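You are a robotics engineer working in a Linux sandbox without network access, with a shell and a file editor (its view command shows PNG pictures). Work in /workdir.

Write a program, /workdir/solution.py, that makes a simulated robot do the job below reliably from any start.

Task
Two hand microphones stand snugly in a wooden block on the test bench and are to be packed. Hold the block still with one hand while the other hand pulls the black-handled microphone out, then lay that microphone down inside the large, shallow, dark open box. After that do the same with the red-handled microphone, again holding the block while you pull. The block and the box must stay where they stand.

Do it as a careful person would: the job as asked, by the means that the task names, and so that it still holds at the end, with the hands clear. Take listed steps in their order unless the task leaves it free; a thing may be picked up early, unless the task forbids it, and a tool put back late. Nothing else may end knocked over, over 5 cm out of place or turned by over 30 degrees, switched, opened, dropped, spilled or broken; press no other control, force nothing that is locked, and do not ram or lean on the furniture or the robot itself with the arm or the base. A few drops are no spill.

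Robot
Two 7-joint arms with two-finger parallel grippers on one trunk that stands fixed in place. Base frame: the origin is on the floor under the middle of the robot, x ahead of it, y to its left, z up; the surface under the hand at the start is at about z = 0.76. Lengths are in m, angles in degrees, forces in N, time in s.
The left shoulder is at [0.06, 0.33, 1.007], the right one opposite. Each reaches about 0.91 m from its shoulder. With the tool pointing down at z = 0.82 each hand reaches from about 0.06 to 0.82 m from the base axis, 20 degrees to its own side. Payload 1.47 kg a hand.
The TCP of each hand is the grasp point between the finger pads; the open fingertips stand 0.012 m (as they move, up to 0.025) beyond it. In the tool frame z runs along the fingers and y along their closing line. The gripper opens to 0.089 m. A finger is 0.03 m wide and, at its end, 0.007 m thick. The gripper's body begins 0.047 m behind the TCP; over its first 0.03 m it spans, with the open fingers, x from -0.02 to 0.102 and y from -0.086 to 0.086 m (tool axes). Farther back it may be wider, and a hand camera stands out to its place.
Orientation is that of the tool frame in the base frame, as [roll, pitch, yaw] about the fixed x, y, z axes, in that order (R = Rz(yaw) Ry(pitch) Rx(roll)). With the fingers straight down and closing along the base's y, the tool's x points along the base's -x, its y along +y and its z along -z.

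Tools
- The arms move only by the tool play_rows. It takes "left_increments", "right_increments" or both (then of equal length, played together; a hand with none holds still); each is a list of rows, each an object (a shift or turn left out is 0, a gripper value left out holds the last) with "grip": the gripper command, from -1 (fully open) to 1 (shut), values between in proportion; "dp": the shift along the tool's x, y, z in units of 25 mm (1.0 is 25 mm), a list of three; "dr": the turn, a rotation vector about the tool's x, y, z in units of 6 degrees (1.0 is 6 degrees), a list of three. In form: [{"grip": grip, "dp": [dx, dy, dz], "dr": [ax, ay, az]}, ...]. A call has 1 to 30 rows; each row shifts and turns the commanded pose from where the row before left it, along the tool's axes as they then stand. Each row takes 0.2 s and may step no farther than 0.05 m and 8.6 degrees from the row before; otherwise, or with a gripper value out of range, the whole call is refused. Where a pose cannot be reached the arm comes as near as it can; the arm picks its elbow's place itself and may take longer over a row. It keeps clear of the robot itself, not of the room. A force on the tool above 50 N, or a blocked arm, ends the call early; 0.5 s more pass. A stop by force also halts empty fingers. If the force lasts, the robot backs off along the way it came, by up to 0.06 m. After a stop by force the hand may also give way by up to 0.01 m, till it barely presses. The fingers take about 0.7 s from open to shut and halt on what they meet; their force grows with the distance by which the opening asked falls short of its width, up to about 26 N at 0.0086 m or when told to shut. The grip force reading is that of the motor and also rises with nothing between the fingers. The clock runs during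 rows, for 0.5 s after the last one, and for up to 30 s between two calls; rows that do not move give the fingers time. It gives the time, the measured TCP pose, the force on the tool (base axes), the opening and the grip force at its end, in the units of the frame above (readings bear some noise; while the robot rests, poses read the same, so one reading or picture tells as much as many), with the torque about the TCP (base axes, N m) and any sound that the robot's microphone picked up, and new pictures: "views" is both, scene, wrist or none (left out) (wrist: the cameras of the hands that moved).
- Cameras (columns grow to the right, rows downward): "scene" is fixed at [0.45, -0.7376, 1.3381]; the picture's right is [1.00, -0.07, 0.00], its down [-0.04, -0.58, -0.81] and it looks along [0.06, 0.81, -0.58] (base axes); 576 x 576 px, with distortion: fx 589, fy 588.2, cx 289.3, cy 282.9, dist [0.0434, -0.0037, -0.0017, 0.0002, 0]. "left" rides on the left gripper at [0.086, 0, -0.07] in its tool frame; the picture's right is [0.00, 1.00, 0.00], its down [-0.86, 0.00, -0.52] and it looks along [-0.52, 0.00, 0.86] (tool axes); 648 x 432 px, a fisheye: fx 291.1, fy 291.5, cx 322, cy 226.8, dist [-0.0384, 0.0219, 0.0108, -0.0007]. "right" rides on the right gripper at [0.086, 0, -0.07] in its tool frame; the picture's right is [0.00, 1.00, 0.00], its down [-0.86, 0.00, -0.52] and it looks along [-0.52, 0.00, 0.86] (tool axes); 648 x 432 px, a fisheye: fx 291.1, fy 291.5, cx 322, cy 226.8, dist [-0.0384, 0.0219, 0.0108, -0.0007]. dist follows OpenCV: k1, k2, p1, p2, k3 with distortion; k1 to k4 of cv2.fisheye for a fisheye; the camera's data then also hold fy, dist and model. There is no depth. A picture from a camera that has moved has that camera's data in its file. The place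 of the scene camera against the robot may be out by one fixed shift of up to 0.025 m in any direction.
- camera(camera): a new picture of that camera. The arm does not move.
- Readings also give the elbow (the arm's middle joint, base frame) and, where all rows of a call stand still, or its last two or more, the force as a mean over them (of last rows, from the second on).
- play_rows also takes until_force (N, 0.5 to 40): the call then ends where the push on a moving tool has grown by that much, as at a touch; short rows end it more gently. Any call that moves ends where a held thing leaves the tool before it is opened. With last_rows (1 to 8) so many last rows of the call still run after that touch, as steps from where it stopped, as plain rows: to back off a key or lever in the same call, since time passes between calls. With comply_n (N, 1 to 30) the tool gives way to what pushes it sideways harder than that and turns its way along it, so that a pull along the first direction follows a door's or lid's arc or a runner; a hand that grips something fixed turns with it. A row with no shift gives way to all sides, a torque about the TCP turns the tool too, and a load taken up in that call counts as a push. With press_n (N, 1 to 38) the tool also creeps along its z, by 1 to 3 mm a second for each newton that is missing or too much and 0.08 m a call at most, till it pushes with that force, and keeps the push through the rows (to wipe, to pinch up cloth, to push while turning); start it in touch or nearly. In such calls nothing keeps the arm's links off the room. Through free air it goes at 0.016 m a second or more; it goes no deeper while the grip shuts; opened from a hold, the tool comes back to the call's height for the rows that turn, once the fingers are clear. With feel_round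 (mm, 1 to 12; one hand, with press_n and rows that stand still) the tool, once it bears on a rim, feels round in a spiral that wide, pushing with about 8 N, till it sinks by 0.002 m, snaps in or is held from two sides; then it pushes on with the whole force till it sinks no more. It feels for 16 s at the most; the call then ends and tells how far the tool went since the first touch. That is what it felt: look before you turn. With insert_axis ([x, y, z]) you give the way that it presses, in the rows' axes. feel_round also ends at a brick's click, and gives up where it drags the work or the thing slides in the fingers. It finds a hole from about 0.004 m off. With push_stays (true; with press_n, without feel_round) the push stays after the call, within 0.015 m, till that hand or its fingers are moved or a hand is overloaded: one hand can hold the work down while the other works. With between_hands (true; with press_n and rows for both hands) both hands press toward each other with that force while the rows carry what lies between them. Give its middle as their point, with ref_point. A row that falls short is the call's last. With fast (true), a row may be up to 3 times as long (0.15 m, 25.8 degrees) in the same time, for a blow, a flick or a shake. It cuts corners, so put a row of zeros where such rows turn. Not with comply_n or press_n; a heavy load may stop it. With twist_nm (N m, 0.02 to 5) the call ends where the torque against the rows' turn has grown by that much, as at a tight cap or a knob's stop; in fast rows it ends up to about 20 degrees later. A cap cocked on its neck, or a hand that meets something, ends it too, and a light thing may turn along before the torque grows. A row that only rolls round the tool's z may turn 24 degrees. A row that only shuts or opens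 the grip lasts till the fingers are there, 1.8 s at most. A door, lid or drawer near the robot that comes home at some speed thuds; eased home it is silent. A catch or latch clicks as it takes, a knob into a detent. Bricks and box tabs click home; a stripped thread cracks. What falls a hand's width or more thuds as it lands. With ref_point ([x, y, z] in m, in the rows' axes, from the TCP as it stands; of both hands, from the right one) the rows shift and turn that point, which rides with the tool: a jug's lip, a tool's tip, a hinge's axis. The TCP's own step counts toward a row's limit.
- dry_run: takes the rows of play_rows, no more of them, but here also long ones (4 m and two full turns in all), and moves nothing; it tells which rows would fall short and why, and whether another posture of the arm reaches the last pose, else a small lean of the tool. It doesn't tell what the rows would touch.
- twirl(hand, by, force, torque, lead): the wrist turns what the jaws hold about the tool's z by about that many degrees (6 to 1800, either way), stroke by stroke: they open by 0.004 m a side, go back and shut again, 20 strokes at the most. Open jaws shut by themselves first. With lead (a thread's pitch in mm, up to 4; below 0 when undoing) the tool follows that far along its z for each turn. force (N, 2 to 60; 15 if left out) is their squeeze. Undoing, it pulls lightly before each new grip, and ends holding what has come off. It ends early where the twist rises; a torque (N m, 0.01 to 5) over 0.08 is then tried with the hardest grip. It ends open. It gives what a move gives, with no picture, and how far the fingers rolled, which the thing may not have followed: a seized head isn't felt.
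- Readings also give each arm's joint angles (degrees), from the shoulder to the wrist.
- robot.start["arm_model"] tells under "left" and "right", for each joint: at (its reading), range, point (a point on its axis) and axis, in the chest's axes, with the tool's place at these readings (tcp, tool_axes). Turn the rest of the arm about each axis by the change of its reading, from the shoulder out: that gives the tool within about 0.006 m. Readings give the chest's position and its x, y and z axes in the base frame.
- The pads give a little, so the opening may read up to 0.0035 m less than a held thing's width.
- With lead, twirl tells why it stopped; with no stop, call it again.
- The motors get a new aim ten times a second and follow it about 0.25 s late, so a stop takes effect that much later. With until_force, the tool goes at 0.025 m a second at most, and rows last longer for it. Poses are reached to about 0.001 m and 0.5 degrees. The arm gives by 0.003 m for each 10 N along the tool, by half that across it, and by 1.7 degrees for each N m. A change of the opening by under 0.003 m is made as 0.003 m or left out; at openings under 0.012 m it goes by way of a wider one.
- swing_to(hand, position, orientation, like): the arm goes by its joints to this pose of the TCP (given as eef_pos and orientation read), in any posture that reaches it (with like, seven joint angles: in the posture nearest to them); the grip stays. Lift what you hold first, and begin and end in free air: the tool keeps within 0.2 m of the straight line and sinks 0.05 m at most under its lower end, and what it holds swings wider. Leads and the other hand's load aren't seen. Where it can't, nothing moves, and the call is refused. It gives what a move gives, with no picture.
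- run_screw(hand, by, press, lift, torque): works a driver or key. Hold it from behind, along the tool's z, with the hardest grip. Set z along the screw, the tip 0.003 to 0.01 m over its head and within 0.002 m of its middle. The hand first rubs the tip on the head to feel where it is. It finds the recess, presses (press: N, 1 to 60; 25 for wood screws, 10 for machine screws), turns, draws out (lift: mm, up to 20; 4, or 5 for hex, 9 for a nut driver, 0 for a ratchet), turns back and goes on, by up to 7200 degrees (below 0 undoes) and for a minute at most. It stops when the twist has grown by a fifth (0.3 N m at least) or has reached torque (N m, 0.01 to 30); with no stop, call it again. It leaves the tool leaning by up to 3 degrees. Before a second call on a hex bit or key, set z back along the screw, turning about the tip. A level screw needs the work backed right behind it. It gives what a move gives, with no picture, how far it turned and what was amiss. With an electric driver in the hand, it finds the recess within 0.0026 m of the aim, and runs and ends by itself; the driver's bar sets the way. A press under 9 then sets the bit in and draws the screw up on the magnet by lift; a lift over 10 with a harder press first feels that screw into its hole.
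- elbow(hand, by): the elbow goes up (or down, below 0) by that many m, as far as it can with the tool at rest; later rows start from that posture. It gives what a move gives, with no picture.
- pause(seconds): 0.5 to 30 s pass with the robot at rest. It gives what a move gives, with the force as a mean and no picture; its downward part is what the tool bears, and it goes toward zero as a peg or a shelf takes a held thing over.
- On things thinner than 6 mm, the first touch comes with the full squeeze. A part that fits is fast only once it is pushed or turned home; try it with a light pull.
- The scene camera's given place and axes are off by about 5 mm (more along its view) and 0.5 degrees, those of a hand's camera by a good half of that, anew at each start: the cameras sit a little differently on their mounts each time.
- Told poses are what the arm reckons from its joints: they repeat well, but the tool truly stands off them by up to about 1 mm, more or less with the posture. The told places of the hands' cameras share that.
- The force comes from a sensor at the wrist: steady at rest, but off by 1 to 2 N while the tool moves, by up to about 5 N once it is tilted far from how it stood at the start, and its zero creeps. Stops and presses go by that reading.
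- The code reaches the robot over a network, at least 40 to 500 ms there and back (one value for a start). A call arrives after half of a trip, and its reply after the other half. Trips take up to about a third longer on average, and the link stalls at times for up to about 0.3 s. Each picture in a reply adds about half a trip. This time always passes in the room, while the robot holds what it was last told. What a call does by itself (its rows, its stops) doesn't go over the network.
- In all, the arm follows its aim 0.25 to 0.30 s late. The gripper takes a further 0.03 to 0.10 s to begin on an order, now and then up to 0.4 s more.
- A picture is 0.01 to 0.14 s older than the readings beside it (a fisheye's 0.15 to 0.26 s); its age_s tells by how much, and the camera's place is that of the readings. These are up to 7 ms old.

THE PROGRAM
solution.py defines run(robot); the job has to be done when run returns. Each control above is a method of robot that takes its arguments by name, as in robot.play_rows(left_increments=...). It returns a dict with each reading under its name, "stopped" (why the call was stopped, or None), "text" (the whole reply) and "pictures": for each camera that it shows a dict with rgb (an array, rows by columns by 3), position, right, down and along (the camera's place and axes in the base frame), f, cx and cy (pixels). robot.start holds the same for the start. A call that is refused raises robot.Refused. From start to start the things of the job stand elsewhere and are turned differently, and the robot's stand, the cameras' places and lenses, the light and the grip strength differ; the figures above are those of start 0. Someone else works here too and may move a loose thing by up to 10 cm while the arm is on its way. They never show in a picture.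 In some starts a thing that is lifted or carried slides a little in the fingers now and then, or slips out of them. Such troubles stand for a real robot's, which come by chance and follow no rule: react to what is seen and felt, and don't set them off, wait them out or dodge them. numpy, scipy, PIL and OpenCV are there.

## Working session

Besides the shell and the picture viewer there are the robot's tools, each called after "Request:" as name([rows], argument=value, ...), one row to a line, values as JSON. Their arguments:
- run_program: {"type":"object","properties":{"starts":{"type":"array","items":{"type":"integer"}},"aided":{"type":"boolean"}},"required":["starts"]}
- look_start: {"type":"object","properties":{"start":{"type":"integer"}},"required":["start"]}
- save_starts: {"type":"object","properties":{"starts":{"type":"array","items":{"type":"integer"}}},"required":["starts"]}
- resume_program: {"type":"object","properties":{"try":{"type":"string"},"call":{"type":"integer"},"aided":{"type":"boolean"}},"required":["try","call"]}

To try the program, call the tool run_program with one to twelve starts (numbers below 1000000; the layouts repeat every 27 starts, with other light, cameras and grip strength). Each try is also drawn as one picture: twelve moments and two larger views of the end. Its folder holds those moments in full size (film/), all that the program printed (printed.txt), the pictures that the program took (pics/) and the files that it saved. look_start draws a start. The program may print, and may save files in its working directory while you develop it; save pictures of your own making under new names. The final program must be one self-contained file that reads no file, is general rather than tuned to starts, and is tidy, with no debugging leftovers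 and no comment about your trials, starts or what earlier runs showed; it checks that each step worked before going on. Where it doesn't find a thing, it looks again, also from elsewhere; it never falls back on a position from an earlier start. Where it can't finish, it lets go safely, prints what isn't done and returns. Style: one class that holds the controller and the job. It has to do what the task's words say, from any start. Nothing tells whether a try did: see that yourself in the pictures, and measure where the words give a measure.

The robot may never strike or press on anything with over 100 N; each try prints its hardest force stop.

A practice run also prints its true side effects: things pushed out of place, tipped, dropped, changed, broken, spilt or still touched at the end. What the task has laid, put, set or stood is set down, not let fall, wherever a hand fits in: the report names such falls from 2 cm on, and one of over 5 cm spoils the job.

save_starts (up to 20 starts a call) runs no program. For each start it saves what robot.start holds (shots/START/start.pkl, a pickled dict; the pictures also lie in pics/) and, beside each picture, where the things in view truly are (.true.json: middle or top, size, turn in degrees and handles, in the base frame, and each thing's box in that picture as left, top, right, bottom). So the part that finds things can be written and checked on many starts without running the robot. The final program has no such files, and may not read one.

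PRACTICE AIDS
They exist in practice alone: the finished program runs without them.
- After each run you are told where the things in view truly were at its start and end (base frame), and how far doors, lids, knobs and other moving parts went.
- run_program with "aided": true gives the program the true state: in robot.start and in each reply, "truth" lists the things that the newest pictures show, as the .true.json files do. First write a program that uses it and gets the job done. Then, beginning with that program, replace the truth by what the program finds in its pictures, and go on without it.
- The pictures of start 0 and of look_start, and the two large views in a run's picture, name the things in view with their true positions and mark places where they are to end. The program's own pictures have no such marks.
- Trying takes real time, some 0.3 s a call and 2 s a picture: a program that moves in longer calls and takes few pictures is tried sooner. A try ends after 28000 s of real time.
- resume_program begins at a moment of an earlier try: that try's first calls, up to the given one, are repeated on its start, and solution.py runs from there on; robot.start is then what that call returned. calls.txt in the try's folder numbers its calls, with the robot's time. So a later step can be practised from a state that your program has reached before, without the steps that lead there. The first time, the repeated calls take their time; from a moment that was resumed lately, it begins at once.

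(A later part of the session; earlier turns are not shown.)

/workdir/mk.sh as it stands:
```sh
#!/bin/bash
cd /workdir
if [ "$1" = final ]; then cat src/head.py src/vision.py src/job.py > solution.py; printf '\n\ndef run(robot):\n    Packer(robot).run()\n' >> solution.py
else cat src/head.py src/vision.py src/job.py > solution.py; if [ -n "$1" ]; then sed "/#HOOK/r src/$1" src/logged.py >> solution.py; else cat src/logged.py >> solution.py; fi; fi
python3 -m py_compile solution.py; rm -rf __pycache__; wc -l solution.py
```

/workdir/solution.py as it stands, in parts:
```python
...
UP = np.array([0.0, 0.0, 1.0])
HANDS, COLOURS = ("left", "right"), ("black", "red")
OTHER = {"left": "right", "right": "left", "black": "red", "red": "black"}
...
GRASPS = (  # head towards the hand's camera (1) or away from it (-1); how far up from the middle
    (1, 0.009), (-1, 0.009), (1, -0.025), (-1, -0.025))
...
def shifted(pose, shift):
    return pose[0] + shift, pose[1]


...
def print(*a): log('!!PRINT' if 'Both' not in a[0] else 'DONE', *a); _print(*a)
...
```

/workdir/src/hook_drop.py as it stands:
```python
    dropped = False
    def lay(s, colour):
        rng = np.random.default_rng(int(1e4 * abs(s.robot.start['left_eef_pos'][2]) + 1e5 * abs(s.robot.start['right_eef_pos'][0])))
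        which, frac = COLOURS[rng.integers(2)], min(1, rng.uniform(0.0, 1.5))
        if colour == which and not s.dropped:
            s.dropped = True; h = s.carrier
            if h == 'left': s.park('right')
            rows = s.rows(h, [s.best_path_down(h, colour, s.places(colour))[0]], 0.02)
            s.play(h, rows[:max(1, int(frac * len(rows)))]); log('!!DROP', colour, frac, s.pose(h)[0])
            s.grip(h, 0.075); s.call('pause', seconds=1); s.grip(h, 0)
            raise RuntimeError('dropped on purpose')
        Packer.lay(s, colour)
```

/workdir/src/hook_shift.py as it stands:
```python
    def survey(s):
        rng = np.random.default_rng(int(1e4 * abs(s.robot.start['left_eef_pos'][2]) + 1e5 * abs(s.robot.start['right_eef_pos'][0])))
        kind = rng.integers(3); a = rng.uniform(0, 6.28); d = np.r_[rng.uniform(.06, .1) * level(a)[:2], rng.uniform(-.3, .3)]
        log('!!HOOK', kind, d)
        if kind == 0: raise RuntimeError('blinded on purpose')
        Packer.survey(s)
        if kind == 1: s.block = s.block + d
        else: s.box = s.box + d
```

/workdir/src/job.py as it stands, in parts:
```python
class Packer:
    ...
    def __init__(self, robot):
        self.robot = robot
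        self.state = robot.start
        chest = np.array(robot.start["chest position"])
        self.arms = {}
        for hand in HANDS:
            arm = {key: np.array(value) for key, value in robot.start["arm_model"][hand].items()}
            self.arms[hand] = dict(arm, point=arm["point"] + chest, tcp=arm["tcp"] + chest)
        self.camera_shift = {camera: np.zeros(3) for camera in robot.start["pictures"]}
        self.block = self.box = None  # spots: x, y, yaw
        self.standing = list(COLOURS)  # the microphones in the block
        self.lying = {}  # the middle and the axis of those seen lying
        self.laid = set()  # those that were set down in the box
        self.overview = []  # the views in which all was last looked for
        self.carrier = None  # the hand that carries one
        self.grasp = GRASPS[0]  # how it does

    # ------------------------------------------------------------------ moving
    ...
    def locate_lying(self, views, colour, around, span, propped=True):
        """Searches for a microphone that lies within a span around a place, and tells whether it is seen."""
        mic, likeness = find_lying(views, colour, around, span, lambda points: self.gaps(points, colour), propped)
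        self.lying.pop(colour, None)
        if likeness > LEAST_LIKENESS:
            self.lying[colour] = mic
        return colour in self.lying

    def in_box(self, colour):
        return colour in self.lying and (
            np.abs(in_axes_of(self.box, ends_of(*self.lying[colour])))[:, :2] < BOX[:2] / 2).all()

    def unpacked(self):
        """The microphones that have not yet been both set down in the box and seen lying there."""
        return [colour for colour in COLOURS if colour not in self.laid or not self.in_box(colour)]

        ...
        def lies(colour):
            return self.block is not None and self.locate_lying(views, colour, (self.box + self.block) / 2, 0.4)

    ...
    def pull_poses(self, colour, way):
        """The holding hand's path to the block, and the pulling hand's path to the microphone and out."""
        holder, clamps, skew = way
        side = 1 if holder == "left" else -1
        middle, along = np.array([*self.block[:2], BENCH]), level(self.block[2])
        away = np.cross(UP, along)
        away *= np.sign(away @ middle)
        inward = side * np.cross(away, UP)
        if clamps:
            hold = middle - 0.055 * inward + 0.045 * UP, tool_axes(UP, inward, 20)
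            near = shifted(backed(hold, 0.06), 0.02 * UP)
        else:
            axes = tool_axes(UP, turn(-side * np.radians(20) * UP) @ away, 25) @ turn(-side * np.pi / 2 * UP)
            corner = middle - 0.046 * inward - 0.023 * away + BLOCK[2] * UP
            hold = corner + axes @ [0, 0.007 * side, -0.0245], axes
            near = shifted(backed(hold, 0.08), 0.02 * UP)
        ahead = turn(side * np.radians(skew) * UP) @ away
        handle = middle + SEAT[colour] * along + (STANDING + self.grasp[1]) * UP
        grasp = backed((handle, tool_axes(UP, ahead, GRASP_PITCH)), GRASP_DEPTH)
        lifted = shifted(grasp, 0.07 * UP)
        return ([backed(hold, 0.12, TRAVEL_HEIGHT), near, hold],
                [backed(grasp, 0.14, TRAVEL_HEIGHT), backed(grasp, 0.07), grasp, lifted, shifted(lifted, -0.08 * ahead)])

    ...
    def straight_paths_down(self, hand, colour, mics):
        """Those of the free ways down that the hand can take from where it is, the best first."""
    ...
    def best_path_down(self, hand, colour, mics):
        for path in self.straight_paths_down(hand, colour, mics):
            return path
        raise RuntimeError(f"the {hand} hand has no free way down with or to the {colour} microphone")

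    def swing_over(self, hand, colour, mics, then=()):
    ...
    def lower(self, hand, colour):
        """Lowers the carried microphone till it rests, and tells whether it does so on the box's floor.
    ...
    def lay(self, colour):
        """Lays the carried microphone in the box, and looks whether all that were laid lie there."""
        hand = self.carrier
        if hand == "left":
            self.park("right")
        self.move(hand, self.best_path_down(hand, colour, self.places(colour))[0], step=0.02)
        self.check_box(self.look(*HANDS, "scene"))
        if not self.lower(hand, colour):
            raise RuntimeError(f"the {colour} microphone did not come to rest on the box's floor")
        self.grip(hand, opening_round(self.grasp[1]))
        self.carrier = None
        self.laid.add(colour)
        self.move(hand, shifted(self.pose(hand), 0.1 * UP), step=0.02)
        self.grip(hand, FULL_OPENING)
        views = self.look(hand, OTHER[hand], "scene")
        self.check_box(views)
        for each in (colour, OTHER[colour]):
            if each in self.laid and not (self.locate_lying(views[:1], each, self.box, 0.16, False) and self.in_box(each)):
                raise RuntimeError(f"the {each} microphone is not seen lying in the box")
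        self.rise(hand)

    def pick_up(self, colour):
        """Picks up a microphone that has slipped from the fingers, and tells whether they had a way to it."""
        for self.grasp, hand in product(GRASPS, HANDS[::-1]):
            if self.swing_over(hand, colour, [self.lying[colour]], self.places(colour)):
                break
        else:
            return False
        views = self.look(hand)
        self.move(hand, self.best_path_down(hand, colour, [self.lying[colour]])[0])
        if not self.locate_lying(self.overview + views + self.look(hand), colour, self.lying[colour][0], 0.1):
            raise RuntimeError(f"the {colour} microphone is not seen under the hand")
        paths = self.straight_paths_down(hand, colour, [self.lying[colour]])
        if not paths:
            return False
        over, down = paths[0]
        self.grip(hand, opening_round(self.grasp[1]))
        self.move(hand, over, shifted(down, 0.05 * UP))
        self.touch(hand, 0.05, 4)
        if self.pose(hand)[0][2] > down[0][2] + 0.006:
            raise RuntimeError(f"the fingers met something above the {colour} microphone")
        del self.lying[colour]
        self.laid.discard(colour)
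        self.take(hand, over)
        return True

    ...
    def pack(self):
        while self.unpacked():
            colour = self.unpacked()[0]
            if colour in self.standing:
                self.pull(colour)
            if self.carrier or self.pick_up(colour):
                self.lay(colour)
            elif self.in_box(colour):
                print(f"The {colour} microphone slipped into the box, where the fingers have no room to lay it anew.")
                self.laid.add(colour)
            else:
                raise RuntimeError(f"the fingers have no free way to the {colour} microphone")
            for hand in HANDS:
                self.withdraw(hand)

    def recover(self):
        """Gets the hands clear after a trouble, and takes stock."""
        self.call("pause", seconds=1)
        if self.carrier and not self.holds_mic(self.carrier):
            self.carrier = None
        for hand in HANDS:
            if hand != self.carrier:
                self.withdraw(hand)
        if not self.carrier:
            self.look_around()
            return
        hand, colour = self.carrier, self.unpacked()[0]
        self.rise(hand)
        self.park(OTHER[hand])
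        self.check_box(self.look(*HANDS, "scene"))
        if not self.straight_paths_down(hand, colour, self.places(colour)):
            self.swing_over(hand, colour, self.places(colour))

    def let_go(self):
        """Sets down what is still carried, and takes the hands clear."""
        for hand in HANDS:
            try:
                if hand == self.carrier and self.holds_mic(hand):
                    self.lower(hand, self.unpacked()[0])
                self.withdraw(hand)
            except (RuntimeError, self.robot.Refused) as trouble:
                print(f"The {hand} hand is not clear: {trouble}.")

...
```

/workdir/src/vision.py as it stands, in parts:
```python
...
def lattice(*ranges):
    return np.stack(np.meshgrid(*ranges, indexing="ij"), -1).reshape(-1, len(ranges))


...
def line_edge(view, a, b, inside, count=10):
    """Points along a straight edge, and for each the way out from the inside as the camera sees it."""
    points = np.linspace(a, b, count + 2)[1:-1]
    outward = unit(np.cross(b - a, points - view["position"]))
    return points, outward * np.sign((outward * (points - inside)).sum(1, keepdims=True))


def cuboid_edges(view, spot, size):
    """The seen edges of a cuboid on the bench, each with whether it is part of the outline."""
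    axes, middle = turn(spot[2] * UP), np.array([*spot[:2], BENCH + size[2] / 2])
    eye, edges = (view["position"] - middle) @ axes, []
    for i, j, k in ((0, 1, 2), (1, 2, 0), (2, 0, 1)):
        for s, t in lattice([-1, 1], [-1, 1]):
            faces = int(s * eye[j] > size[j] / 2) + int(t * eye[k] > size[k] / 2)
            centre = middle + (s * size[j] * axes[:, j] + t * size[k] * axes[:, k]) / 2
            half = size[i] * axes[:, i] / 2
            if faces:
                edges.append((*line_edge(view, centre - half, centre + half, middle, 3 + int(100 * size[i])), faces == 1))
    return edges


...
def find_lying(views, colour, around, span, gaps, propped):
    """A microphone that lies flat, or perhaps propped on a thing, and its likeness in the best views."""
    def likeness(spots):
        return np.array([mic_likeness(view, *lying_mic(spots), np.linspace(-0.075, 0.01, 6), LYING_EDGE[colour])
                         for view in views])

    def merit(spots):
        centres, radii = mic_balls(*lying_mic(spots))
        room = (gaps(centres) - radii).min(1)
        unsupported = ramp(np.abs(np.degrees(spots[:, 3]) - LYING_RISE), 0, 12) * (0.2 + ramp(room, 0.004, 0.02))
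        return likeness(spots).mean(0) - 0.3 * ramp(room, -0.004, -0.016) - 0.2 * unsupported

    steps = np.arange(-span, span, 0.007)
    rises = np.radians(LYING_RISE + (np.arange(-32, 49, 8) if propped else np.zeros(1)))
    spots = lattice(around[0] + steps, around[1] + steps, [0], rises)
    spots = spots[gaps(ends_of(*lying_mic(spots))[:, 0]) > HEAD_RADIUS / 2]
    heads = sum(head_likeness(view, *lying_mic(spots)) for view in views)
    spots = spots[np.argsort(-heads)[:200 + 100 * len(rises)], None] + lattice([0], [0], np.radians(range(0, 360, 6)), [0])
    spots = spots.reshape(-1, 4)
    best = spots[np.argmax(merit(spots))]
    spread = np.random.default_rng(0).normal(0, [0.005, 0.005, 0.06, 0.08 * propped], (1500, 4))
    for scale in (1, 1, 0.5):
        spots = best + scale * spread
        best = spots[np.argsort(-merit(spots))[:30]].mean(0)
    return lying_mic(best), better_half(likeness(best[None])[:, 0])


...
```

View /workdir/runs/016_start132/film.png

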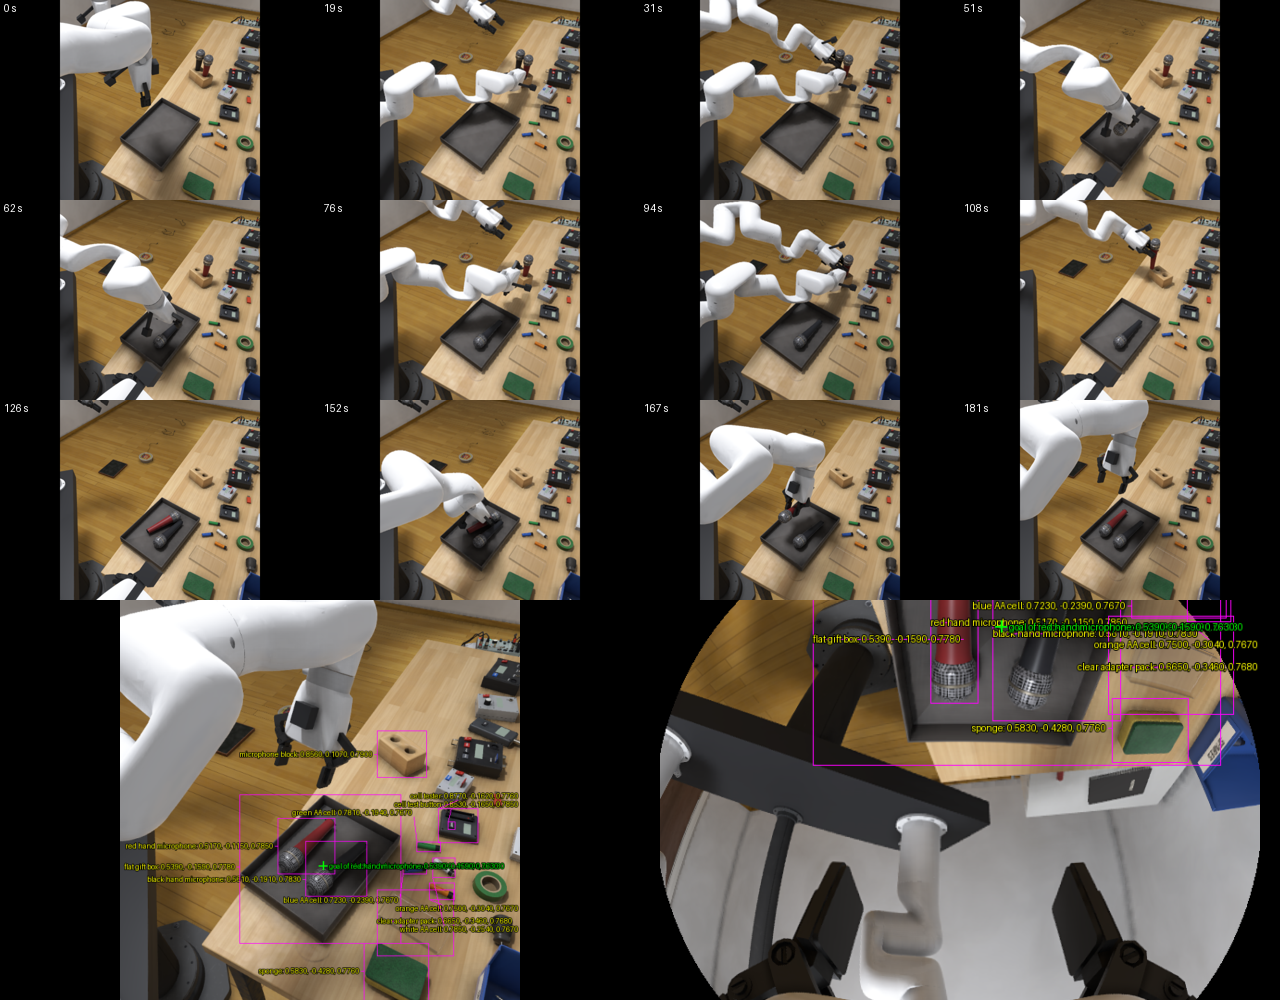

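```bash
cd /workdir && python3 - <<'E'
s=open('src/job.py').read()
def rep(a,b,n=1):
    global s
    assert s.count(a)==n,(a,s.count(a))
    s=s.replace(a,b)
rep('''        self.lying = {}
        sought = [colour for colour in COLOURS if colour in self.standing or not lies(colour)]
''','''        self.lying = {}
        found = [colour for colour in COLOURS[::-1] if colour not in self.standing and lies(colour)]
        sought = [colour for colour in COLOURS if colour not in found]
''')
rep('''        for path in self.straight_paths_down(hand, colour, mics):
            return path
        raise RuntimeError(f"the {hand} hand has no free way down with or to the {colour} microphone")
''','''        paths = self.straight_paths_down(hand, colour, mics)
        if not paths:
            raise RuntimeError(f"the {hand} hand has no free way down with or to the {colour} microphone")
        return paths[0]
''')
rep('''        for self.grasp, hand in product(GRASPS, HANDS[::-1]):
''','''        for grasp, hand in product(GRASPS, HANDS[::-1]):
            self.grasp = grasp
''')
rep('''        self.carrier = None  # the hand that carries one
        self.grasp = GRASPS[0]  # how it does
''','''        self.due = COLOURS[0]  # the one that is being packed
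        self.carrier = None  # the hand that carries it
        self.grasp = GRASPS[0]  # how it does
''')
rep('''            colour = self.unpacked()[0]
            if colour in self.standing:
''','''            colour = self.due = self.due if self.carrier else self.unpacked()[0]
            if colour in self.standing:
''')
rep('''hand, colour = self.carrier, self.unpacked()[0]''','''hand, colour = self.carrier, self.due''')
rep('''self.lower(hand, self.unpacked()[0])''','''self.lower(hand, self.due)''')
rep('''            colour = self.due = self.due if self.carrier else self.unpacked()[0]
''','''            if not self.carrier:
                self.due = self.unpacked()[0]
            colour = self.due
''')
open('src/job.py','w').write(s)
E
./mk.sh final; awk 'length>120{print FILENAME": "FNR": "length}' solution.py; python3 - <<'E'
import re,ast
s=open('/workdir/solution.py').read();t=ast.parse(s)
names=[n.name for n in ast.walk(t) if isinstance(n,ast.FunctionDef)]+[x.id for n in t.body if isinstance(n,ast.Assign) for x in ast.walk(n) if isinstance(x,ast.Name) and isinstance(x.ctx,ast.Store)]
print([n for n in names if len(re.findall(r'\b'+n+r'\b',s))<2])
E
python3 -m pyflakes solution.py 2>&1 | head; ./mk.sh hook_shift.py
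```

```text
1040 solution.py
solution.py: 306: 122
solution.py: 454: 123
solution.py: 779: 121
solution.py: 943: 123
['__init__']
python3.13: No module named pyflakes
1115 solution.py
```

Request:
run_program(starts=[201,214,243,246,250,255,259,267], aided=true)

```text
start 201: the program ran to its end; ended at 161 s after 84 calls; force stops 0; side effects: none; picture: runs/017_start201/film.png
truly, at the start (base frame, m): microphone block middle [0.82, 0.071, 0.79], turned -75.0 degrees; black hand microphone middle [0.812, 0.1, 0.857], turned -75.0 degrees; flat gift box top [0.564, -0.105, 0.763], turned 44.0 degrees; red hand microphone middle [0.828, 0.042, 0.857], turned -75.0 degrees; flat gift box middle [0.564, -0.105, 0.778], turned 44.0 degrees; blue AA cell middle [0.687, -0.274, 0.767], turned -100.0 degrees; clear adapter pack middle [0.629, -0.382, 0.768], turned -144.0 degrees; sponge middle [0.548, -0.463, 0.776]; green AA cell middle [0.746, -0.23, 0.767], turned -121.0 degrees; orange AA cell middle [0.714, -0.339, 0.767], turned -140.0 degrees; white AA cell middle [0.75, -0.29, 0.767], turned -157.0 degrees
truly, at the end (base frame, m): microphone block middle [0.82, 0.071, 0.79], turned -74.0 degrees; black hand microphone middle [0.589, -0.134, 0.783], turned -46.0 degrees; flat gift box top [0.564, -0.105, 0.763], turned 44.0 degrees; red hand microphone middle [0.532, -0.075, 0.783], turned -46.0 degrees; flat gift box middle [0.564, -0.105, 0.778], turned 44.0 degrees; record button middle [1.001, 0.03, 0.805], slid to -0.0 (shut 0.0, open 0.002); recorder power switch middle [1.018, 0.052, 0.806], turned to -12.0 degrees (shut -12.0, open 12.0); stop button middle [0.985, 0.009, 0.805], slid to -0.0 (shut 0.0, open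 0.002); erase button middle [0.969, -0.011, 0.805], slid to -0.0 (shut 0.0, open 0.002); copy button middle [0.886, -0.067, 0.799], slid to -0.0 (shut 0.0, open 0.002); blue AA cell middle [0.687, -0.274, 0.767], turned -100.0 degrees; green AA cell middle [0.746, -0.23, 0.767], turned -121.0 degrees; backup drive power switch middle [0.922, -0.061, 0.8], turned to -12.0 degrees (shut -12.0, open 12.0); cell tester cradle spring contact middle [0.833, -0.167, 0.79], slid to -0.0 (shut 0.0, open 0.005); card backup drive middle [0.898, -0.085, 0.778], turned -146.0 degrees; cell test button middle [0.818, -0.201, 0.785], slid to -0.0 (shut 0.0, open 0.002)
truly, parts that move: recorder power switch turns from -12 (shut) to 12 (open) degrees: -12 at the start, -12 to -12 on the way, -12 at the end; record button slides from 0 (shut) to 2 (open) mm: -0 at the start, -0 to -0 on the way, -0 at the end; stop button slides from 0 (shut) to 2 (open) mm: -0 at the start, -0 to -0 on the way, -0 at the end; erase button slides from 0 (shut) to 2 (open) mm: -0 at the start, -0 to -0 on the way, -0 at the end; copy button slides from 0 (shut) to 2 (open) mm: -0 at the start, -0 to -0 on the way, -0 at the end; backup drive power switch turns from -12 (shut) to 12 (open) degrees: -12 at the start, -12 to -12 on the way, -12 at the end; cell test button slides from 0 (shut) to 2 (open) mm: -0 at the start, -0 to -0 on the way, -0 at the end; level meter power button slides from 0 (shut) to 2 (open) mm: -0 at the start, -0 to -0 on the way, -0 at the end
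Trouble: the block is not where it was.
Both microphones lie in the box.

start 214: the program ran to its end; ended at 194 s after 92 calls; force stops 0; side effects: none; picture: runs/017_start214/film.png
truly, at the start (base frame, m): microphone block middle [0.856, 0.106, 0.79], turned -75.0 degrees; black hand microphone middle [0.848, 0.135, 0.857], turned -75.0 degrees; flat gift box top [0.421, -0.254, 0.763], turned -41.0 degrees; red hand microphone middle [0.863, 0.077, 0.857], turned -75.0 degrees; flat gift box middle [0.421, -0.254, 0.778], turned -41.0 degrees; blue AA cell middle [0.723, -0.239, 0.767], turned -100.0 degrees; clear adapter pack middle [0.665, -0.346, 0.768], turned -144.0 degrees; sponge middle [0.583, -0.428, 0.776]; green AA cell middle [0.781, -0.194, 0.767], turned -121.0 degrees; orange AA cell middle [0.75, -0.304, 0.767], turned -140.0 degrees; white AA cell middle [0.785, -0.254, 0.767], turned -157.0 degrees
truly, at the end (base frame, m): microphone block middle [0.856, 0.106, 0.79], turned -75.0 degrees; black hand microphone middle [0.452, -0.22, 0.783], turned 73.0 degrees; flat gift box top [0.421, -0.254, 0.763], turned -41.0 degrees; red hand microphone middle [0.4, -0.277, 0.783], turned 136.0 degrees; flat gift box middle [0.421, -0.254, 0.778], turned -41.0 degrees; sponge middle [0.583, -0.428, 0.776]; clear adapter pack middle [0.665, -0.346, 0.768], turned -144.0 degrees; blue AA cell middle [0.723, -0.239, 0.767], turned -100.0 degrees; orange AA cell middle [0.75, -0.304, 0.767], turned -140.0 degrees; spare XLR plug middle [0.73, -0.602, 0.773], turned 39.0 degrees
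truly, parts that move: copy button slides from 0 (shut) to 2 (open) mm: -0 at the start, -0 to -0 on the way, -0 at the end; record button slides from 0 (shut) to 2 (open) mm: -0 at the start, -0 to -0 on the way, -0 at the end; stop button slides from 0 (shut) to 2 (open) mm: -0 at the start, -0 to -0 on the way, -0 at the end; recorder power switch turns from -12 (shut) to 12 (open) degrees: -12 at the start, -12 to -12 on the way, -12 at the end; erase button slides from 0 (shut) to 2 (open) mm: -0 at the start, -0 to -0 on the way, -0 at the end; cell tester cradle spring contact slides from 0 (shut) to 5 (open) mm: -0 at the start, -0 to -0 on the way, -0 at the end; backup drive power switch turns from -12 (shut) to 12 (open) degrees: -12 at the start, -12 to -12 on the way, -12 at the end; cell test button slides from 0 (shut) to 2 (open) mm: -0 at the start, -0 to -0 on the way, -0 at the end
Trouble: the block is not where it was.
Both microphones lie in the box.

start 243: the program ran to its end; ended at 145 s after 70 calls; force stops 0; side effects: none; picture: runs/017_start243/film.png
truly, at the start (base frame, m): microphone block middle [0.785, 0.106, 0.79], turned -75.0 degrees; black hand microphone middle [0.777, 0.135, 0.857], turned -75.0 degrees; flat gift box top [0.466, -0.19, 0.763], turned -138.0 degrees; red hand microphone middle [0.793, 0.077, 0.857], turned -75.0 degrees; flat gift box middle [0.466, -0.19, 0.778], turned -138.0 degrees; blue AA cell middle [0.652, -0.239, 0.767], turned -100.0 degrees; clear adapter pack middle [0.594, -0.346, 0.768], turned -144.0 degrees; sponge middle [0.513, -0.428, 0.776]; green AA cell middle [0.711, -0.194, 0.767], turned -121.0 degrees; orange AA cell middle [0.679, -0.304, 0.767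], turned -140.0 degrees; white AA cell middle [0.714, -0.254, 0.767], turned -157.0 degrees; cell test button middle [0.782, -0.165, 0.785], slid to -0.0 (shut 0.0, open 0.002); cell tester cradle spring contact middle [0.798, -0.132, 0.79], slid to -0.0 (shut 0.0, open 0.005)
truly, at the end (base frame, m): microphone block middle [0.785, 0.104, 0.79], turned -75.0 degrees; black hand microphone middle [0.497, -0.218, 0.783], turned -49.0 degrees; flat gift box top [0.466, -0.19, 0.763], turned -138.0 degrees; red hand microphone middle [0.433, -0.167, 0.783], turned -48.0 degrees; flat gift box middle [0.466, -0.19, 0.778], turned -138.0 degrees; blue AA cell middle [0.652, -0.239, 0.767], turned -100.0 degrees; record button middle [0.965, 0.065, 0.805], slid to -0.0 (shut 0.0, open 0.002); recorder power switch middle [0.982, 0.088, 0.806], turned to -12.0 degrees (shut -12.0, open 12.0); stop button middle [0.95, 0.045, 0.805], slid to -0.0 (shut 0.0, open 0.002); erase button middle [0.934, 0.024, 0.805], slid to -0.0 (shut 0.0, open 0.002); clear adapter pack middle [0.594, -0.346, 0.768], turned -144.0 degrees; copy button middle [0.851, -0.032, 0.799], slid to -0.0 (shut 0.0, open 0.002); backup drive power switch middle [0.887, -0.026, 0.8], turned to -12.0 degrees (shut -12.0, open 12.0); green AA cell middle [0.711, -0.194, 0.767], turned -121.0 degrees; orange AA cell middle [0.679, -0.304, 0.767], turned -140.0 degrees; sponge middle [0.513, -0.428, 0.776]
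truly, parts that move: cell test button slides from 0 (shut) to 2 (open) mm: -0 at the start, -0 to -0 on the way, -0 at the end; cell tester cradle spring contact slides from 0 (shut) to 5 (open) mm: -0 at the start, -0 to -0 on the way, -0 at the end; recorder power switch turns from -12 (shut) to 12 (open) degrees: -12 at the start, -12 to -12 on the way, -12 at the end; record button slides from 0 (shut) to 2 (open) mm: -0 at the start, -0 to -0 on the way, -0 at the end; stop button slides from 0 (shut) to 2 (open) mm: -0 at the start, -0 to -0 on the way, -0 at the end; erase button slides from 0 (shut) to 2 (open) mm: -0 at the start, -0 to -0 on the way, -0 at the end; copy button slides from 0 (shut) to 2 (open) mm: -0 at the start, -0 to -0 on the way, -0 at the end; backup drive power switch turns from -12 (shut) to 12 (open) degrees: -12 at the start, -12 to -12 on the way, -12 at the end
Both microphones lie in the box.

start 246: the program ran to its end; ended at 148 s after 84 calls; force stops 0; side effects: none; picture: runs/017_start246/film.png
truly, at the start (base frame, m): microphone block middle [0.785, 0.036, 0.79], turned -75.0 degrees; black hand microphone middle [0.777, 0.064, 0.857], turned -75.0 degrees; flat gift box top [0.545, -0.15, 0.763], turned 52.0 degrees; red hand microphone middle [0.793, 0.007, 0.857], turned -75.0 degrees; flat gift box middle [0.545, -0.15, 0.778], turned 52.0 degrees; blue AA cell middle [0.652, -0.31, 0.767], turned -100.0 degrees; clear adapter pack middle [0.594, -0.417, 0.768], turned -144.0 degrees; sponge middle [0.513, -0.498, 0.776]; green AA cell middle [0.711, -0.265, 0.767], turned -121.0 degrees; orange AA cell middle [0.679, -0.375, 0.767], turned -140.0 degrees; white AA cell middle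 [0.714, -0.325, 0.767], turned -157.0 degrees; cell test button middle [0.782, -0.236, 0.785], slid to -0.0 (shut 0.0, open 0.002)
truly, at the end (base frame, m): microphone block middle [0.787, 0.035, 0.79], turned -75.0 degrees; black hand microphone middle [0.576, -0.174, 0.783], turned -38.0 degrees; flat gift box top [0.545, -0.15, 0.763], turned 52.0 degrees; red hand microphone middle [0.512, -0.124, 0.783], turned -38.0 degrees; flat gift box middle [0.545, -0.15, 0.778], turned 52.0 degrees; record button middle [0.965, -0.005, 0.805], slid to -0.0 (shut 0.0, open 0.002); recorder power switch middle [0.982, 0.017, 0.806], turned to -12.0 degrees (shut -12.0, open 12.0); blue AA cell middle [0.652, -0.31, 0.767], turned -100.0 degrees; stop button middle [0.95, -0.026, 0.805], slid to -0.0 (shut 0.0, open 0.002); erase button middle [0.934, -0.047, 0.805], slid to -0.0 (shut 0.0, open 0.002); green AA cell middle [0.711, -0.265, 0.767], turned -121.0 degrees; copy button middle [0.851, -0.103, 0.799], slid to -0.0 (shut 0.0, open 0.002); backup drive power switch middle [0.887, -0.097, 0.8], turned to -12.0 degrees (shut -12.0, open 12.0); cell tester cradle spring contact middle [0.798, -0.203, 0.79], slid to -0.0 (shut 0.0, open 0.005); cell test button middle [0.782, -0.236, 0.785], slid to -0.0 (shut 0.0, open 0.002); white AA cell middle [0.714, -0.325, 0.767], turned -157.0 degrees
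truly, parts that move: cell test button slides from 0 (shut) to 2 (open) mm: -0 at the start, -0 to -0 on the way, -0 at the end; stop button slides from 0 (shut) to 2 (open) mm: -0 at the start, -0 to -0 on the way, -0 at the end; record button slides from 0 (shut) to 2 (open) mm: -0 at the start, -0 to -0 on the way, -0 at the end; erase button slides from 0 (shut) to 2 (open) mm: -0 at the start, -0 to -0 on the way, -0 at the end; recorder power switch turns from -12 (shut) to 12 (open) degrees: -12 at the start, -12 to -12 on the way, -12 at the end; copy button slides from 0 (shut) to 2 (open) mm: -0 at the start, -0 to -0 on the way, -0 at the end; backup drive power switch turns from -12 (shut) to 12 (open) degrees: -12 at the start, -12 to -12 on the way, -12 at the end; cell tester cradle spring contact slides from 0 (shut) to 5 (open) mm: -0 at the start, -0 to -0 on the way, -0 at the end
Trouble: the block is not where it was.
Both microphones lie in the box.

start 250: the program ran to its end; ended at 129 s after 80 calls; force stops 0; side effects: none; picture: runs/017_start250/film.png
truly, at the start (base frame, m): microphone block middle [0.785, 0.177, 0.79], turned -75.0 degrees; black hand microphone middle [0.777, 0.206, 0.857], turned -75.0 degrees; flat gift box top [0.479, -0.085, 0.763], turned 44.0 degrees; red hand microphone middle [0.793, 0.148, 0.857], turned -75.0 degrees; flat gift box middle [0.479, -0.085, 0.778], turned 44.0 degrees; sponge middle [0.513, -0.357, 0.776]; blue AA cell middle [0.652, -0.168, 0.767], turned -100.0 degrees; clear adapter pack middle [0.594, -0.276, 0.768], turned -144.0 degrees
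truly, at the end (base frame, m): microphone block middle [0.784, 0.176, 0.79], turned -75.0 degrees; black hand microphone middle [0.51, -0.115, 0.783], turned -48.0 degrees; flat gift box top [0.479, -0.085, 0.763], turned 44.0 degrees; red hand microphone middle [0.454, -0.057, 0.783], turned -47.0 degrees; flat gift box middle [0.479, -0.085, 0.778], turned 44.0 degrees; blue AA cell middle [0.652, -0.168, 0.767], turned -100.0 degrees; record button middle [0.965, 0.136, 0.805], slid to -0.0 (shut 0.0, open 0.002); recorder power switch middle [0.982, 0.158, 0.806], turned to -12.0 degrees (shut -12.0, open 12.0); stop button middle [0.95, 0.115, 0.805], slid to -0.0 (shut 0.0, open 0.002); erase button middle [0.934, 0.095, 0.805], slid to -0.0 (shut 0.0, open 0.002); copy button middle [0.851, 0.039, 0.799], slid to -0.0 (shut 0.0, open 0.002); green AA cell middle [0.711, -0.124, 0.767], turned -121.0 degrees; backup drive power switch middle [0.887, 0.045, 0.8], turned to -12.0 degrees (shut -12.0, open 12.0); clear adapter pack middle [0.594, -0.276, 0.768], turned -144.0 degrees; orange AA cell middle [0.679, -0.233, 0.767], turned -140.0 degrees; white AA cell middle [0.714, -0.184, 0.767], turned -157.0 degrees
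truly, parts that move: recorder power switch turns from -12 (shut) to 12 (open) degrees: -12 at the start, -12 to -12 on the way, -12 at the end; record button slides from 0 (shut) to 2 (open) mm: -0 at the start, -0 to -0 on the way, -0 at the end; stop button slides from 0 (shut) to 2 (open) mm: -0 at the start, -0 to -0 on the way, -0 at the end; erase button slides from 0 (shut) to 2 (open) mm: -0 at the start, -0 to -0 on the way, -0 at the end; copy button slides from 0 (shut) to 2 (open) mm: -0 at the start, -0 to -0 on the way, -0 at the end; backup drive power switch turns from -12 (shut) to 12 (open) degrees: -12 at the start, -12 to -12 on the way, -12 at the end; cell tester cradle spring contact slides from 0 (shut) to 5 (open) mm: -0 at the start, -0 to -0 on the way, -0 at the end; cell test button slides from 0 (shut) to 2 (open) mm: -0 at the start, -0 to -0 on the way, -0 at the end
Trouble: blinded on purpose.
Both microphones lie in the box.

start 255: the program ran to its end; ended at 125 s after 80 calls; force stops 0; side effects: none; picture: runs/017_start255/film.png
truly, at the start (base frame, m): microphone block middle [0.82, 0.071, 0.79], turned -75.0 degrees; black hand microphone middle [0.812, 0.1, 0.857], turned -75.0 degrees; flat gift box top [0.564, -0.105, 0.763], turned 44.0 degrees; red hand microphone middle [0.828, 0.042, 0.857], turned -75.0 degrees; flat gift box middle [0.564, -0.105, 0.778], turned 44.0 degrees; blue AA cell middle [0.687, -0.274, 0.767], turned -100.0 degrees; clear adapter pack middle [0.629, -0.382, 0.768], turned -144.0 degrees; green AA cell middle [0.746, -0.23, 0.767], turned -121.0 degrees; sponge middle [0.548, -0.463, 0.776]; orange AA cell middle [0.714, -0.339, 0.767], turned -140.0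 degrees; white AA cell middle [0.75, -0.29, 0.767], turned -157.0 degrees; cell test button middle [0.818, -0.201, 0.785], slid to -0.0 (shut 0.0, open 0.002)
truly, at the end (base frame, m): microphone block middle [0.82, 0.069, 0.79], turned -75.0 degrees; black hand microphone middle [0.594, -0.129, 0.783], turned -47.0 degrees; flat gift box top [0.564, -0.105, 0.763], turned 44.0 degrees; red hand microphone middle [0.536, -0.068, 0.783], turned -45.0 degrees; flat gift box middle [0.564, -0.105, 0.778], turned 44.0 degrees; record button middle [1.001, 0.03, 0.805], slid to -0.0 (shut 0.0, open 0.002); recorder power switch middle [1.018, 0.052, 0.806], turned to -12.0 degrees (shut -12.0, open 12.0); stop button middle [0.985, 0.009, 0.805], slid to -0.0 (shut 0.0, open 0.002); erase button middle [0.969, -0.011, 0.805], slid to -0.0 (shut 0.0, open 0.002); copy button middle [0.886, -0.067, 0.799], slid to -0.0 (shut 0.0, open 0.002); blue AA cell middle [0.687, -0.274, 0.767], turned -100.0 degrees; backup drive power switch middle [0.922, -0.061, 0.8], turned to -12.0 degrees (shut -12.0, open 12.0); green AA cell middle [0.746, -0.23, 0.767], turned -121.0 degrees; card backup drive middle [0.898, -0.085, 0.778], turned -146.0 degrees; field recorder middle [1.02, -0.002, 0.781], turned -127.0 degrees; red memory card middle [0.908, -0.1, 0.795], turned -146.0 degrees
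truly, parts that move: cell test button slides from 0 (shut) to 2 (open) mm: -0 at the start, -0 to -0 on the way, -0 at the end; recorder power switch turns from -12 (shut) to 12 (open) degrees: -12 at the start, -12 to -12 on the way, -12 at the end; record button slides from 0 (shut) to 2 (open) mm: -0 at the start, -0 to -0 on the way, -0 at the end; stop button slides from 0 (shut) to 2 (open) mm: -0 at the start, -0 to -0 on the way, -0 at the end; erase button slides from 0 (shut) to 2 (open) mm: -0 at the start, -0 to -0 on the way, -0 at the end; copy button slides from 0 (shut) to 2 (open) mm: -0 at the start, -0 to -0 on the way, -0 at the end; backup drive power switch turns from -12 (shut) to 12 (open) degrees: -12 at the start, -12 to -12 on the way, -12 at the end; level meter power button slides from 0 (shut) to 2 (open) mm: -0 at the start, -0 to -0 on the way, -0 at the end
Trouble: the block is out of the hands' reach.
Both microphones lie in the box.

start 259: the program ran to its end; ended at 161 s after 84 calls; force stops 0; side effects: none; picture: runs/017_start259/film.png
truly, at the start (base frame, m): microphone block middle [0.82, 0.071, 0.79], turned -75.0 degrees; black hand microphone middle [0.812, 0.1, 0.857], turned -75.0 degrees; flat gift box top [0.499, -0.16, 0.763], turned -129.0 degrees; red hand microphone middle [0.828, 0.042, 0.857], turned -75.0 degrees; flat gift box middle [0.499, -0.16, 0.778], turned -129.0 degrees
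truly, at the end (base frame, m): microphone block middle [0.822, 0.07, 0.79], turned -75.0 degrees; black hand microphone middle [0.533, -0.18, 0.783], turned -37.0 degrees; flat gift box top [0.499, -0.16, 0.763], turned -129.0 degrees; red hand microphone middle [0.465, -0.136, 0.783], turned -39.0 degrees; flat gift box middle [0.499, -0.16, 0.778], turned -129.0 degrees; record button middle [1.001, 0.03, 0.805], slid to -0.0 (shut 0.0, open 0.002); recorder power switch middle [1.018, 0.052, 0.806], turned to -12.0 degrees (shut -12.0, open 12.0); stop button middle [0.985, 0.009, 0.805], slid to -0.0 (shut 0.0, open 0.002); erase button middle [0.969, -0.012, 0.805], slid to -0.0 (shut 0.0, open 0.002); copy button middle [0.886, -0.067, 0.799], slid to -0.0 (shut 0.0, open 0.002); blue AA cell middle [0.687, -0.274, 0.767], turned -100.0 degrees; backup drive power switch middle [0.922, -0.062, 0.8], turned to -12.0 degrees (shut -12.0, open 12.0); green AA cell middle [0.746, -0.23, 0.767], turned -121.0 degrees; card backup drive middle [0.898, -0.085, 0.778], turned -146.0 degrees; field recorder middle [1.02, -0.002, 0.781], turned -127.0 degrees; red memory card middle [0.908, -0.1, 0.795], turned -146.0 degrees
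truly, parts that move: recorder power switch turns from -12 (shut) to 12 (open) degrees: -12 at the start, -12 to -12 on the way, -12 at the end; record button slides from 0 (shut) to 2 (open) mm: -0 at the start, -0 to -0 on the way, -0 at the end; stop button slides from 0 (shut) to 2 (open) mm: -0 at the start, -0 to -0 on the way, -0 at the end; erase button slides from 0 (shut) to 2 (open) mm: -0 at the start, -0 to -0 on the way, -0 at the end; copy button slides from 0 (shut) to 2 (open) mm: -0 at the start, -0 to -0 on the way, -0 at the end; backup drive power switch turns from -12 (shut) to 12 (open) degrees: -12 at the start, -12 to -12 on the way, -12 at the end; level meter power button slides from 0 (shut) to 2 (open) mm: -0 at the start, -0 to -0 on the way, -0 at the end; cell test button slides from 0 (shut) to 2 (open) mm: -0 at the start, -0 to -0 on the way, -0 at the end
Trouble: the block is not where it was.
Both microphones lie in the box.

start 267: the program ran to its end; ended at 150 s after 86 calls; force stops 0; side effects: none; picture: runs/017_start267/film.png
truly, at the start (base frame, m): microphone block middle [0.856, 0.106, 0.79], turned -75.0 degrees; black hand microphone middle [0.848, 0.135, 0.857], turned -75.0 degrees; flat gift box top [0.538, -0.16, 0.763], turned -145.0 degrees; red hand microphone middle [0.863, 0.077, 0.857], turned -75.0 degrees; flat gift box middle [0.538, -0.16, 0.778], turned -145.0 degrees; blue AA cell middle [0.723, -0.239, 0.767], turned -100.0 degrees; clear adapter pack middle [0.665, -0.346, 0.768], turned -144.0 degrees; sponge middle [0.583, -0.428, 0.776]; orange AA cell middle [0.75, -0.304, 0.767], turned -140.0 degrees; green AA cell middle [0.781, -0.194, 0.767], turned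 -121.0 degrees; white AA cell middle [0.785, -0.254, 0.767], turned -157.0 degrees
truly, at the end (base frame, m): microphone block middle [0.856, 0.107, 0.79], turned -75.0 degrees; black hand microphone middle [0.566, -0.184, 0.783], turned -147.0 degrees; flat gift box top [0.538, -0.16, 0.763], turned -145.0 degrees; red hand microphone middle [0.523, -0.14, 0.783], turned 32.0 degrees; flat gift box middle [0.538, -0.16, 0.778], turned -145.0 degrees; sponge middle [0.583, -0.428, 0.776]; blue AA cell middle [0.723, -0.239, 0.767], turned -100.0 degrees; green AA cell middle [0.781, -0.194, 0.767], turned -121.0 degrees; clear adapter pack middle [0.665, -0.346, 0.768], turned -144.0 degrees; orange AA cell middle [0.75, -0.304, 0.767], turned -140.0 degrees; white AA cell middle [0.785, -0.254, 0.767], turned -157.0 degrees; cell test button middle [0.853, -0.165, 0.785], slid to -0.0 (shut 0.0, open 0.002); spare XLR plug middle [0.73, -0.602, 0.773], turned 39.0 degrees
truly, parts that move: copy button slides from 0 (shut) to 2 (open) mm: -0 at the start, -0 to -0 on the way, -0 at the end; stop button slides from 0 (shut) to 2 (open) mm: -0 at the start, -0 to -0 on the way, -0 at the end; erase button slides from 0 (shut) to 2 (open) mm: -0 at the start, -0 to -0 on the way, -0 at the end; record button slides from 0 (shut) to 2 (open) mm: -0 at the start, -0 to -0 on the way, -0 at the end; recorder power switch turns from -12 (shut) to 12 (open) degrees: -12 at the start, -12 to -12 on the way, -12 at the end; backup drive power switch turns from -12 (shut) to 12 (open) degrees: -12 at the start, -12 to -12 on the way, -12 at the end; cell test button slides from 0 (shut) to 2 (open) mm: -0 at the start, -0 to -0 on the way, -0 at the end; cell tester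 cradle spring contact slides from 0 (shut) to 5 (open) mm: -0 at the start, -0 to -0 on the way, -0 at the end
Trouble: blinded on purpose.
Both microphones lie in the box.
```

```bash
cd /workdir && python3 - <<'E'
def edit(f,pairs):
    s=open(f).read()
    for a,b in pairs:
        assert s.count(a)==1,a
        s=s.replace(a,b)
    open(f,'w').write(s)
edit('src/vision.py',[('''                edges.append((*line_edge(view, centre - half, centre + half, middle, 3 + int(100 * size[i])), faces == 1))
''','''                points, outward = line_edge(view, centre - half, centre + half, middle, 3 + int(100 * size[i]))
                edges.append((points, outward, faces == 1))
'''),('''    spots = spots[np.argsort(-heads)[:200 + 100 * len(rises)], None] + lattice([0], [0], np.radians(range(0, 360, 6)), [0])
    spots = spots.reshape(-1, 4)
''','''    spots = spots[np.argsort(-heads)[:200 + 100 * len(rises)]]
    spots = (spots[:, None] + lattice([0], [0], np.radians(range(0, 360, 6)), [0])).reshape(-1, 4)
''')])
edit('src/job.py',[('''        lifted = shifted(grasp, 0.07 * UP)
''','''        lifted = shifted(grasp, 0.07 * UP)
        clear = shifted(lifted, -0.08 * ahead)
'''),('''grasp, lifted, shifted(lifted, -0.08 * ahead)])''','''grasp, lifted, clear])'''),
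('''        for each in (colour, OTHER[colour]):
            if each in self.laid and not (self.locate_lying(views[:1], each, self.box, 0.16, False) and self.in_box(each)):
''','''        for each in [each for each in (colour, OTHER[colour]) if each in self.laid]:
            if not self.locate_lying(views[:1], each, self.box, 0.16, propped=False) or not self.in_box(each):
''')])
E
./mk.sh final; awk 'length>120{print FILENAME": "FNR": "length}' solution.py; ./mk.sh hook_drop.py; cd dev; python3 fake.py 0 24
```

```text
1042 solution.py
1121 solution.pyTraceback (most recent call last):
  File "/workdir/dev/fake.py", line 39, in <module>
    try:f.pack()
        ~~~~~~^^
  File "<string>", line 985, in pack
  File "<string>", line 943, in lay
  File "/workdir/dev/fake.py", line 29, in check_box
    def check_box(s,*a): s.out.append('lean%d'%round(np.degrees(np.arcsin(s.pose(s.carrier)[1][2,1]))))
                                                                          ~~~~~~^^^^^^^^^^^
  File "<string>", line 523, in pose
TypeError: unsupported operand type(s) for +: 'NoneType' and 'str'
```

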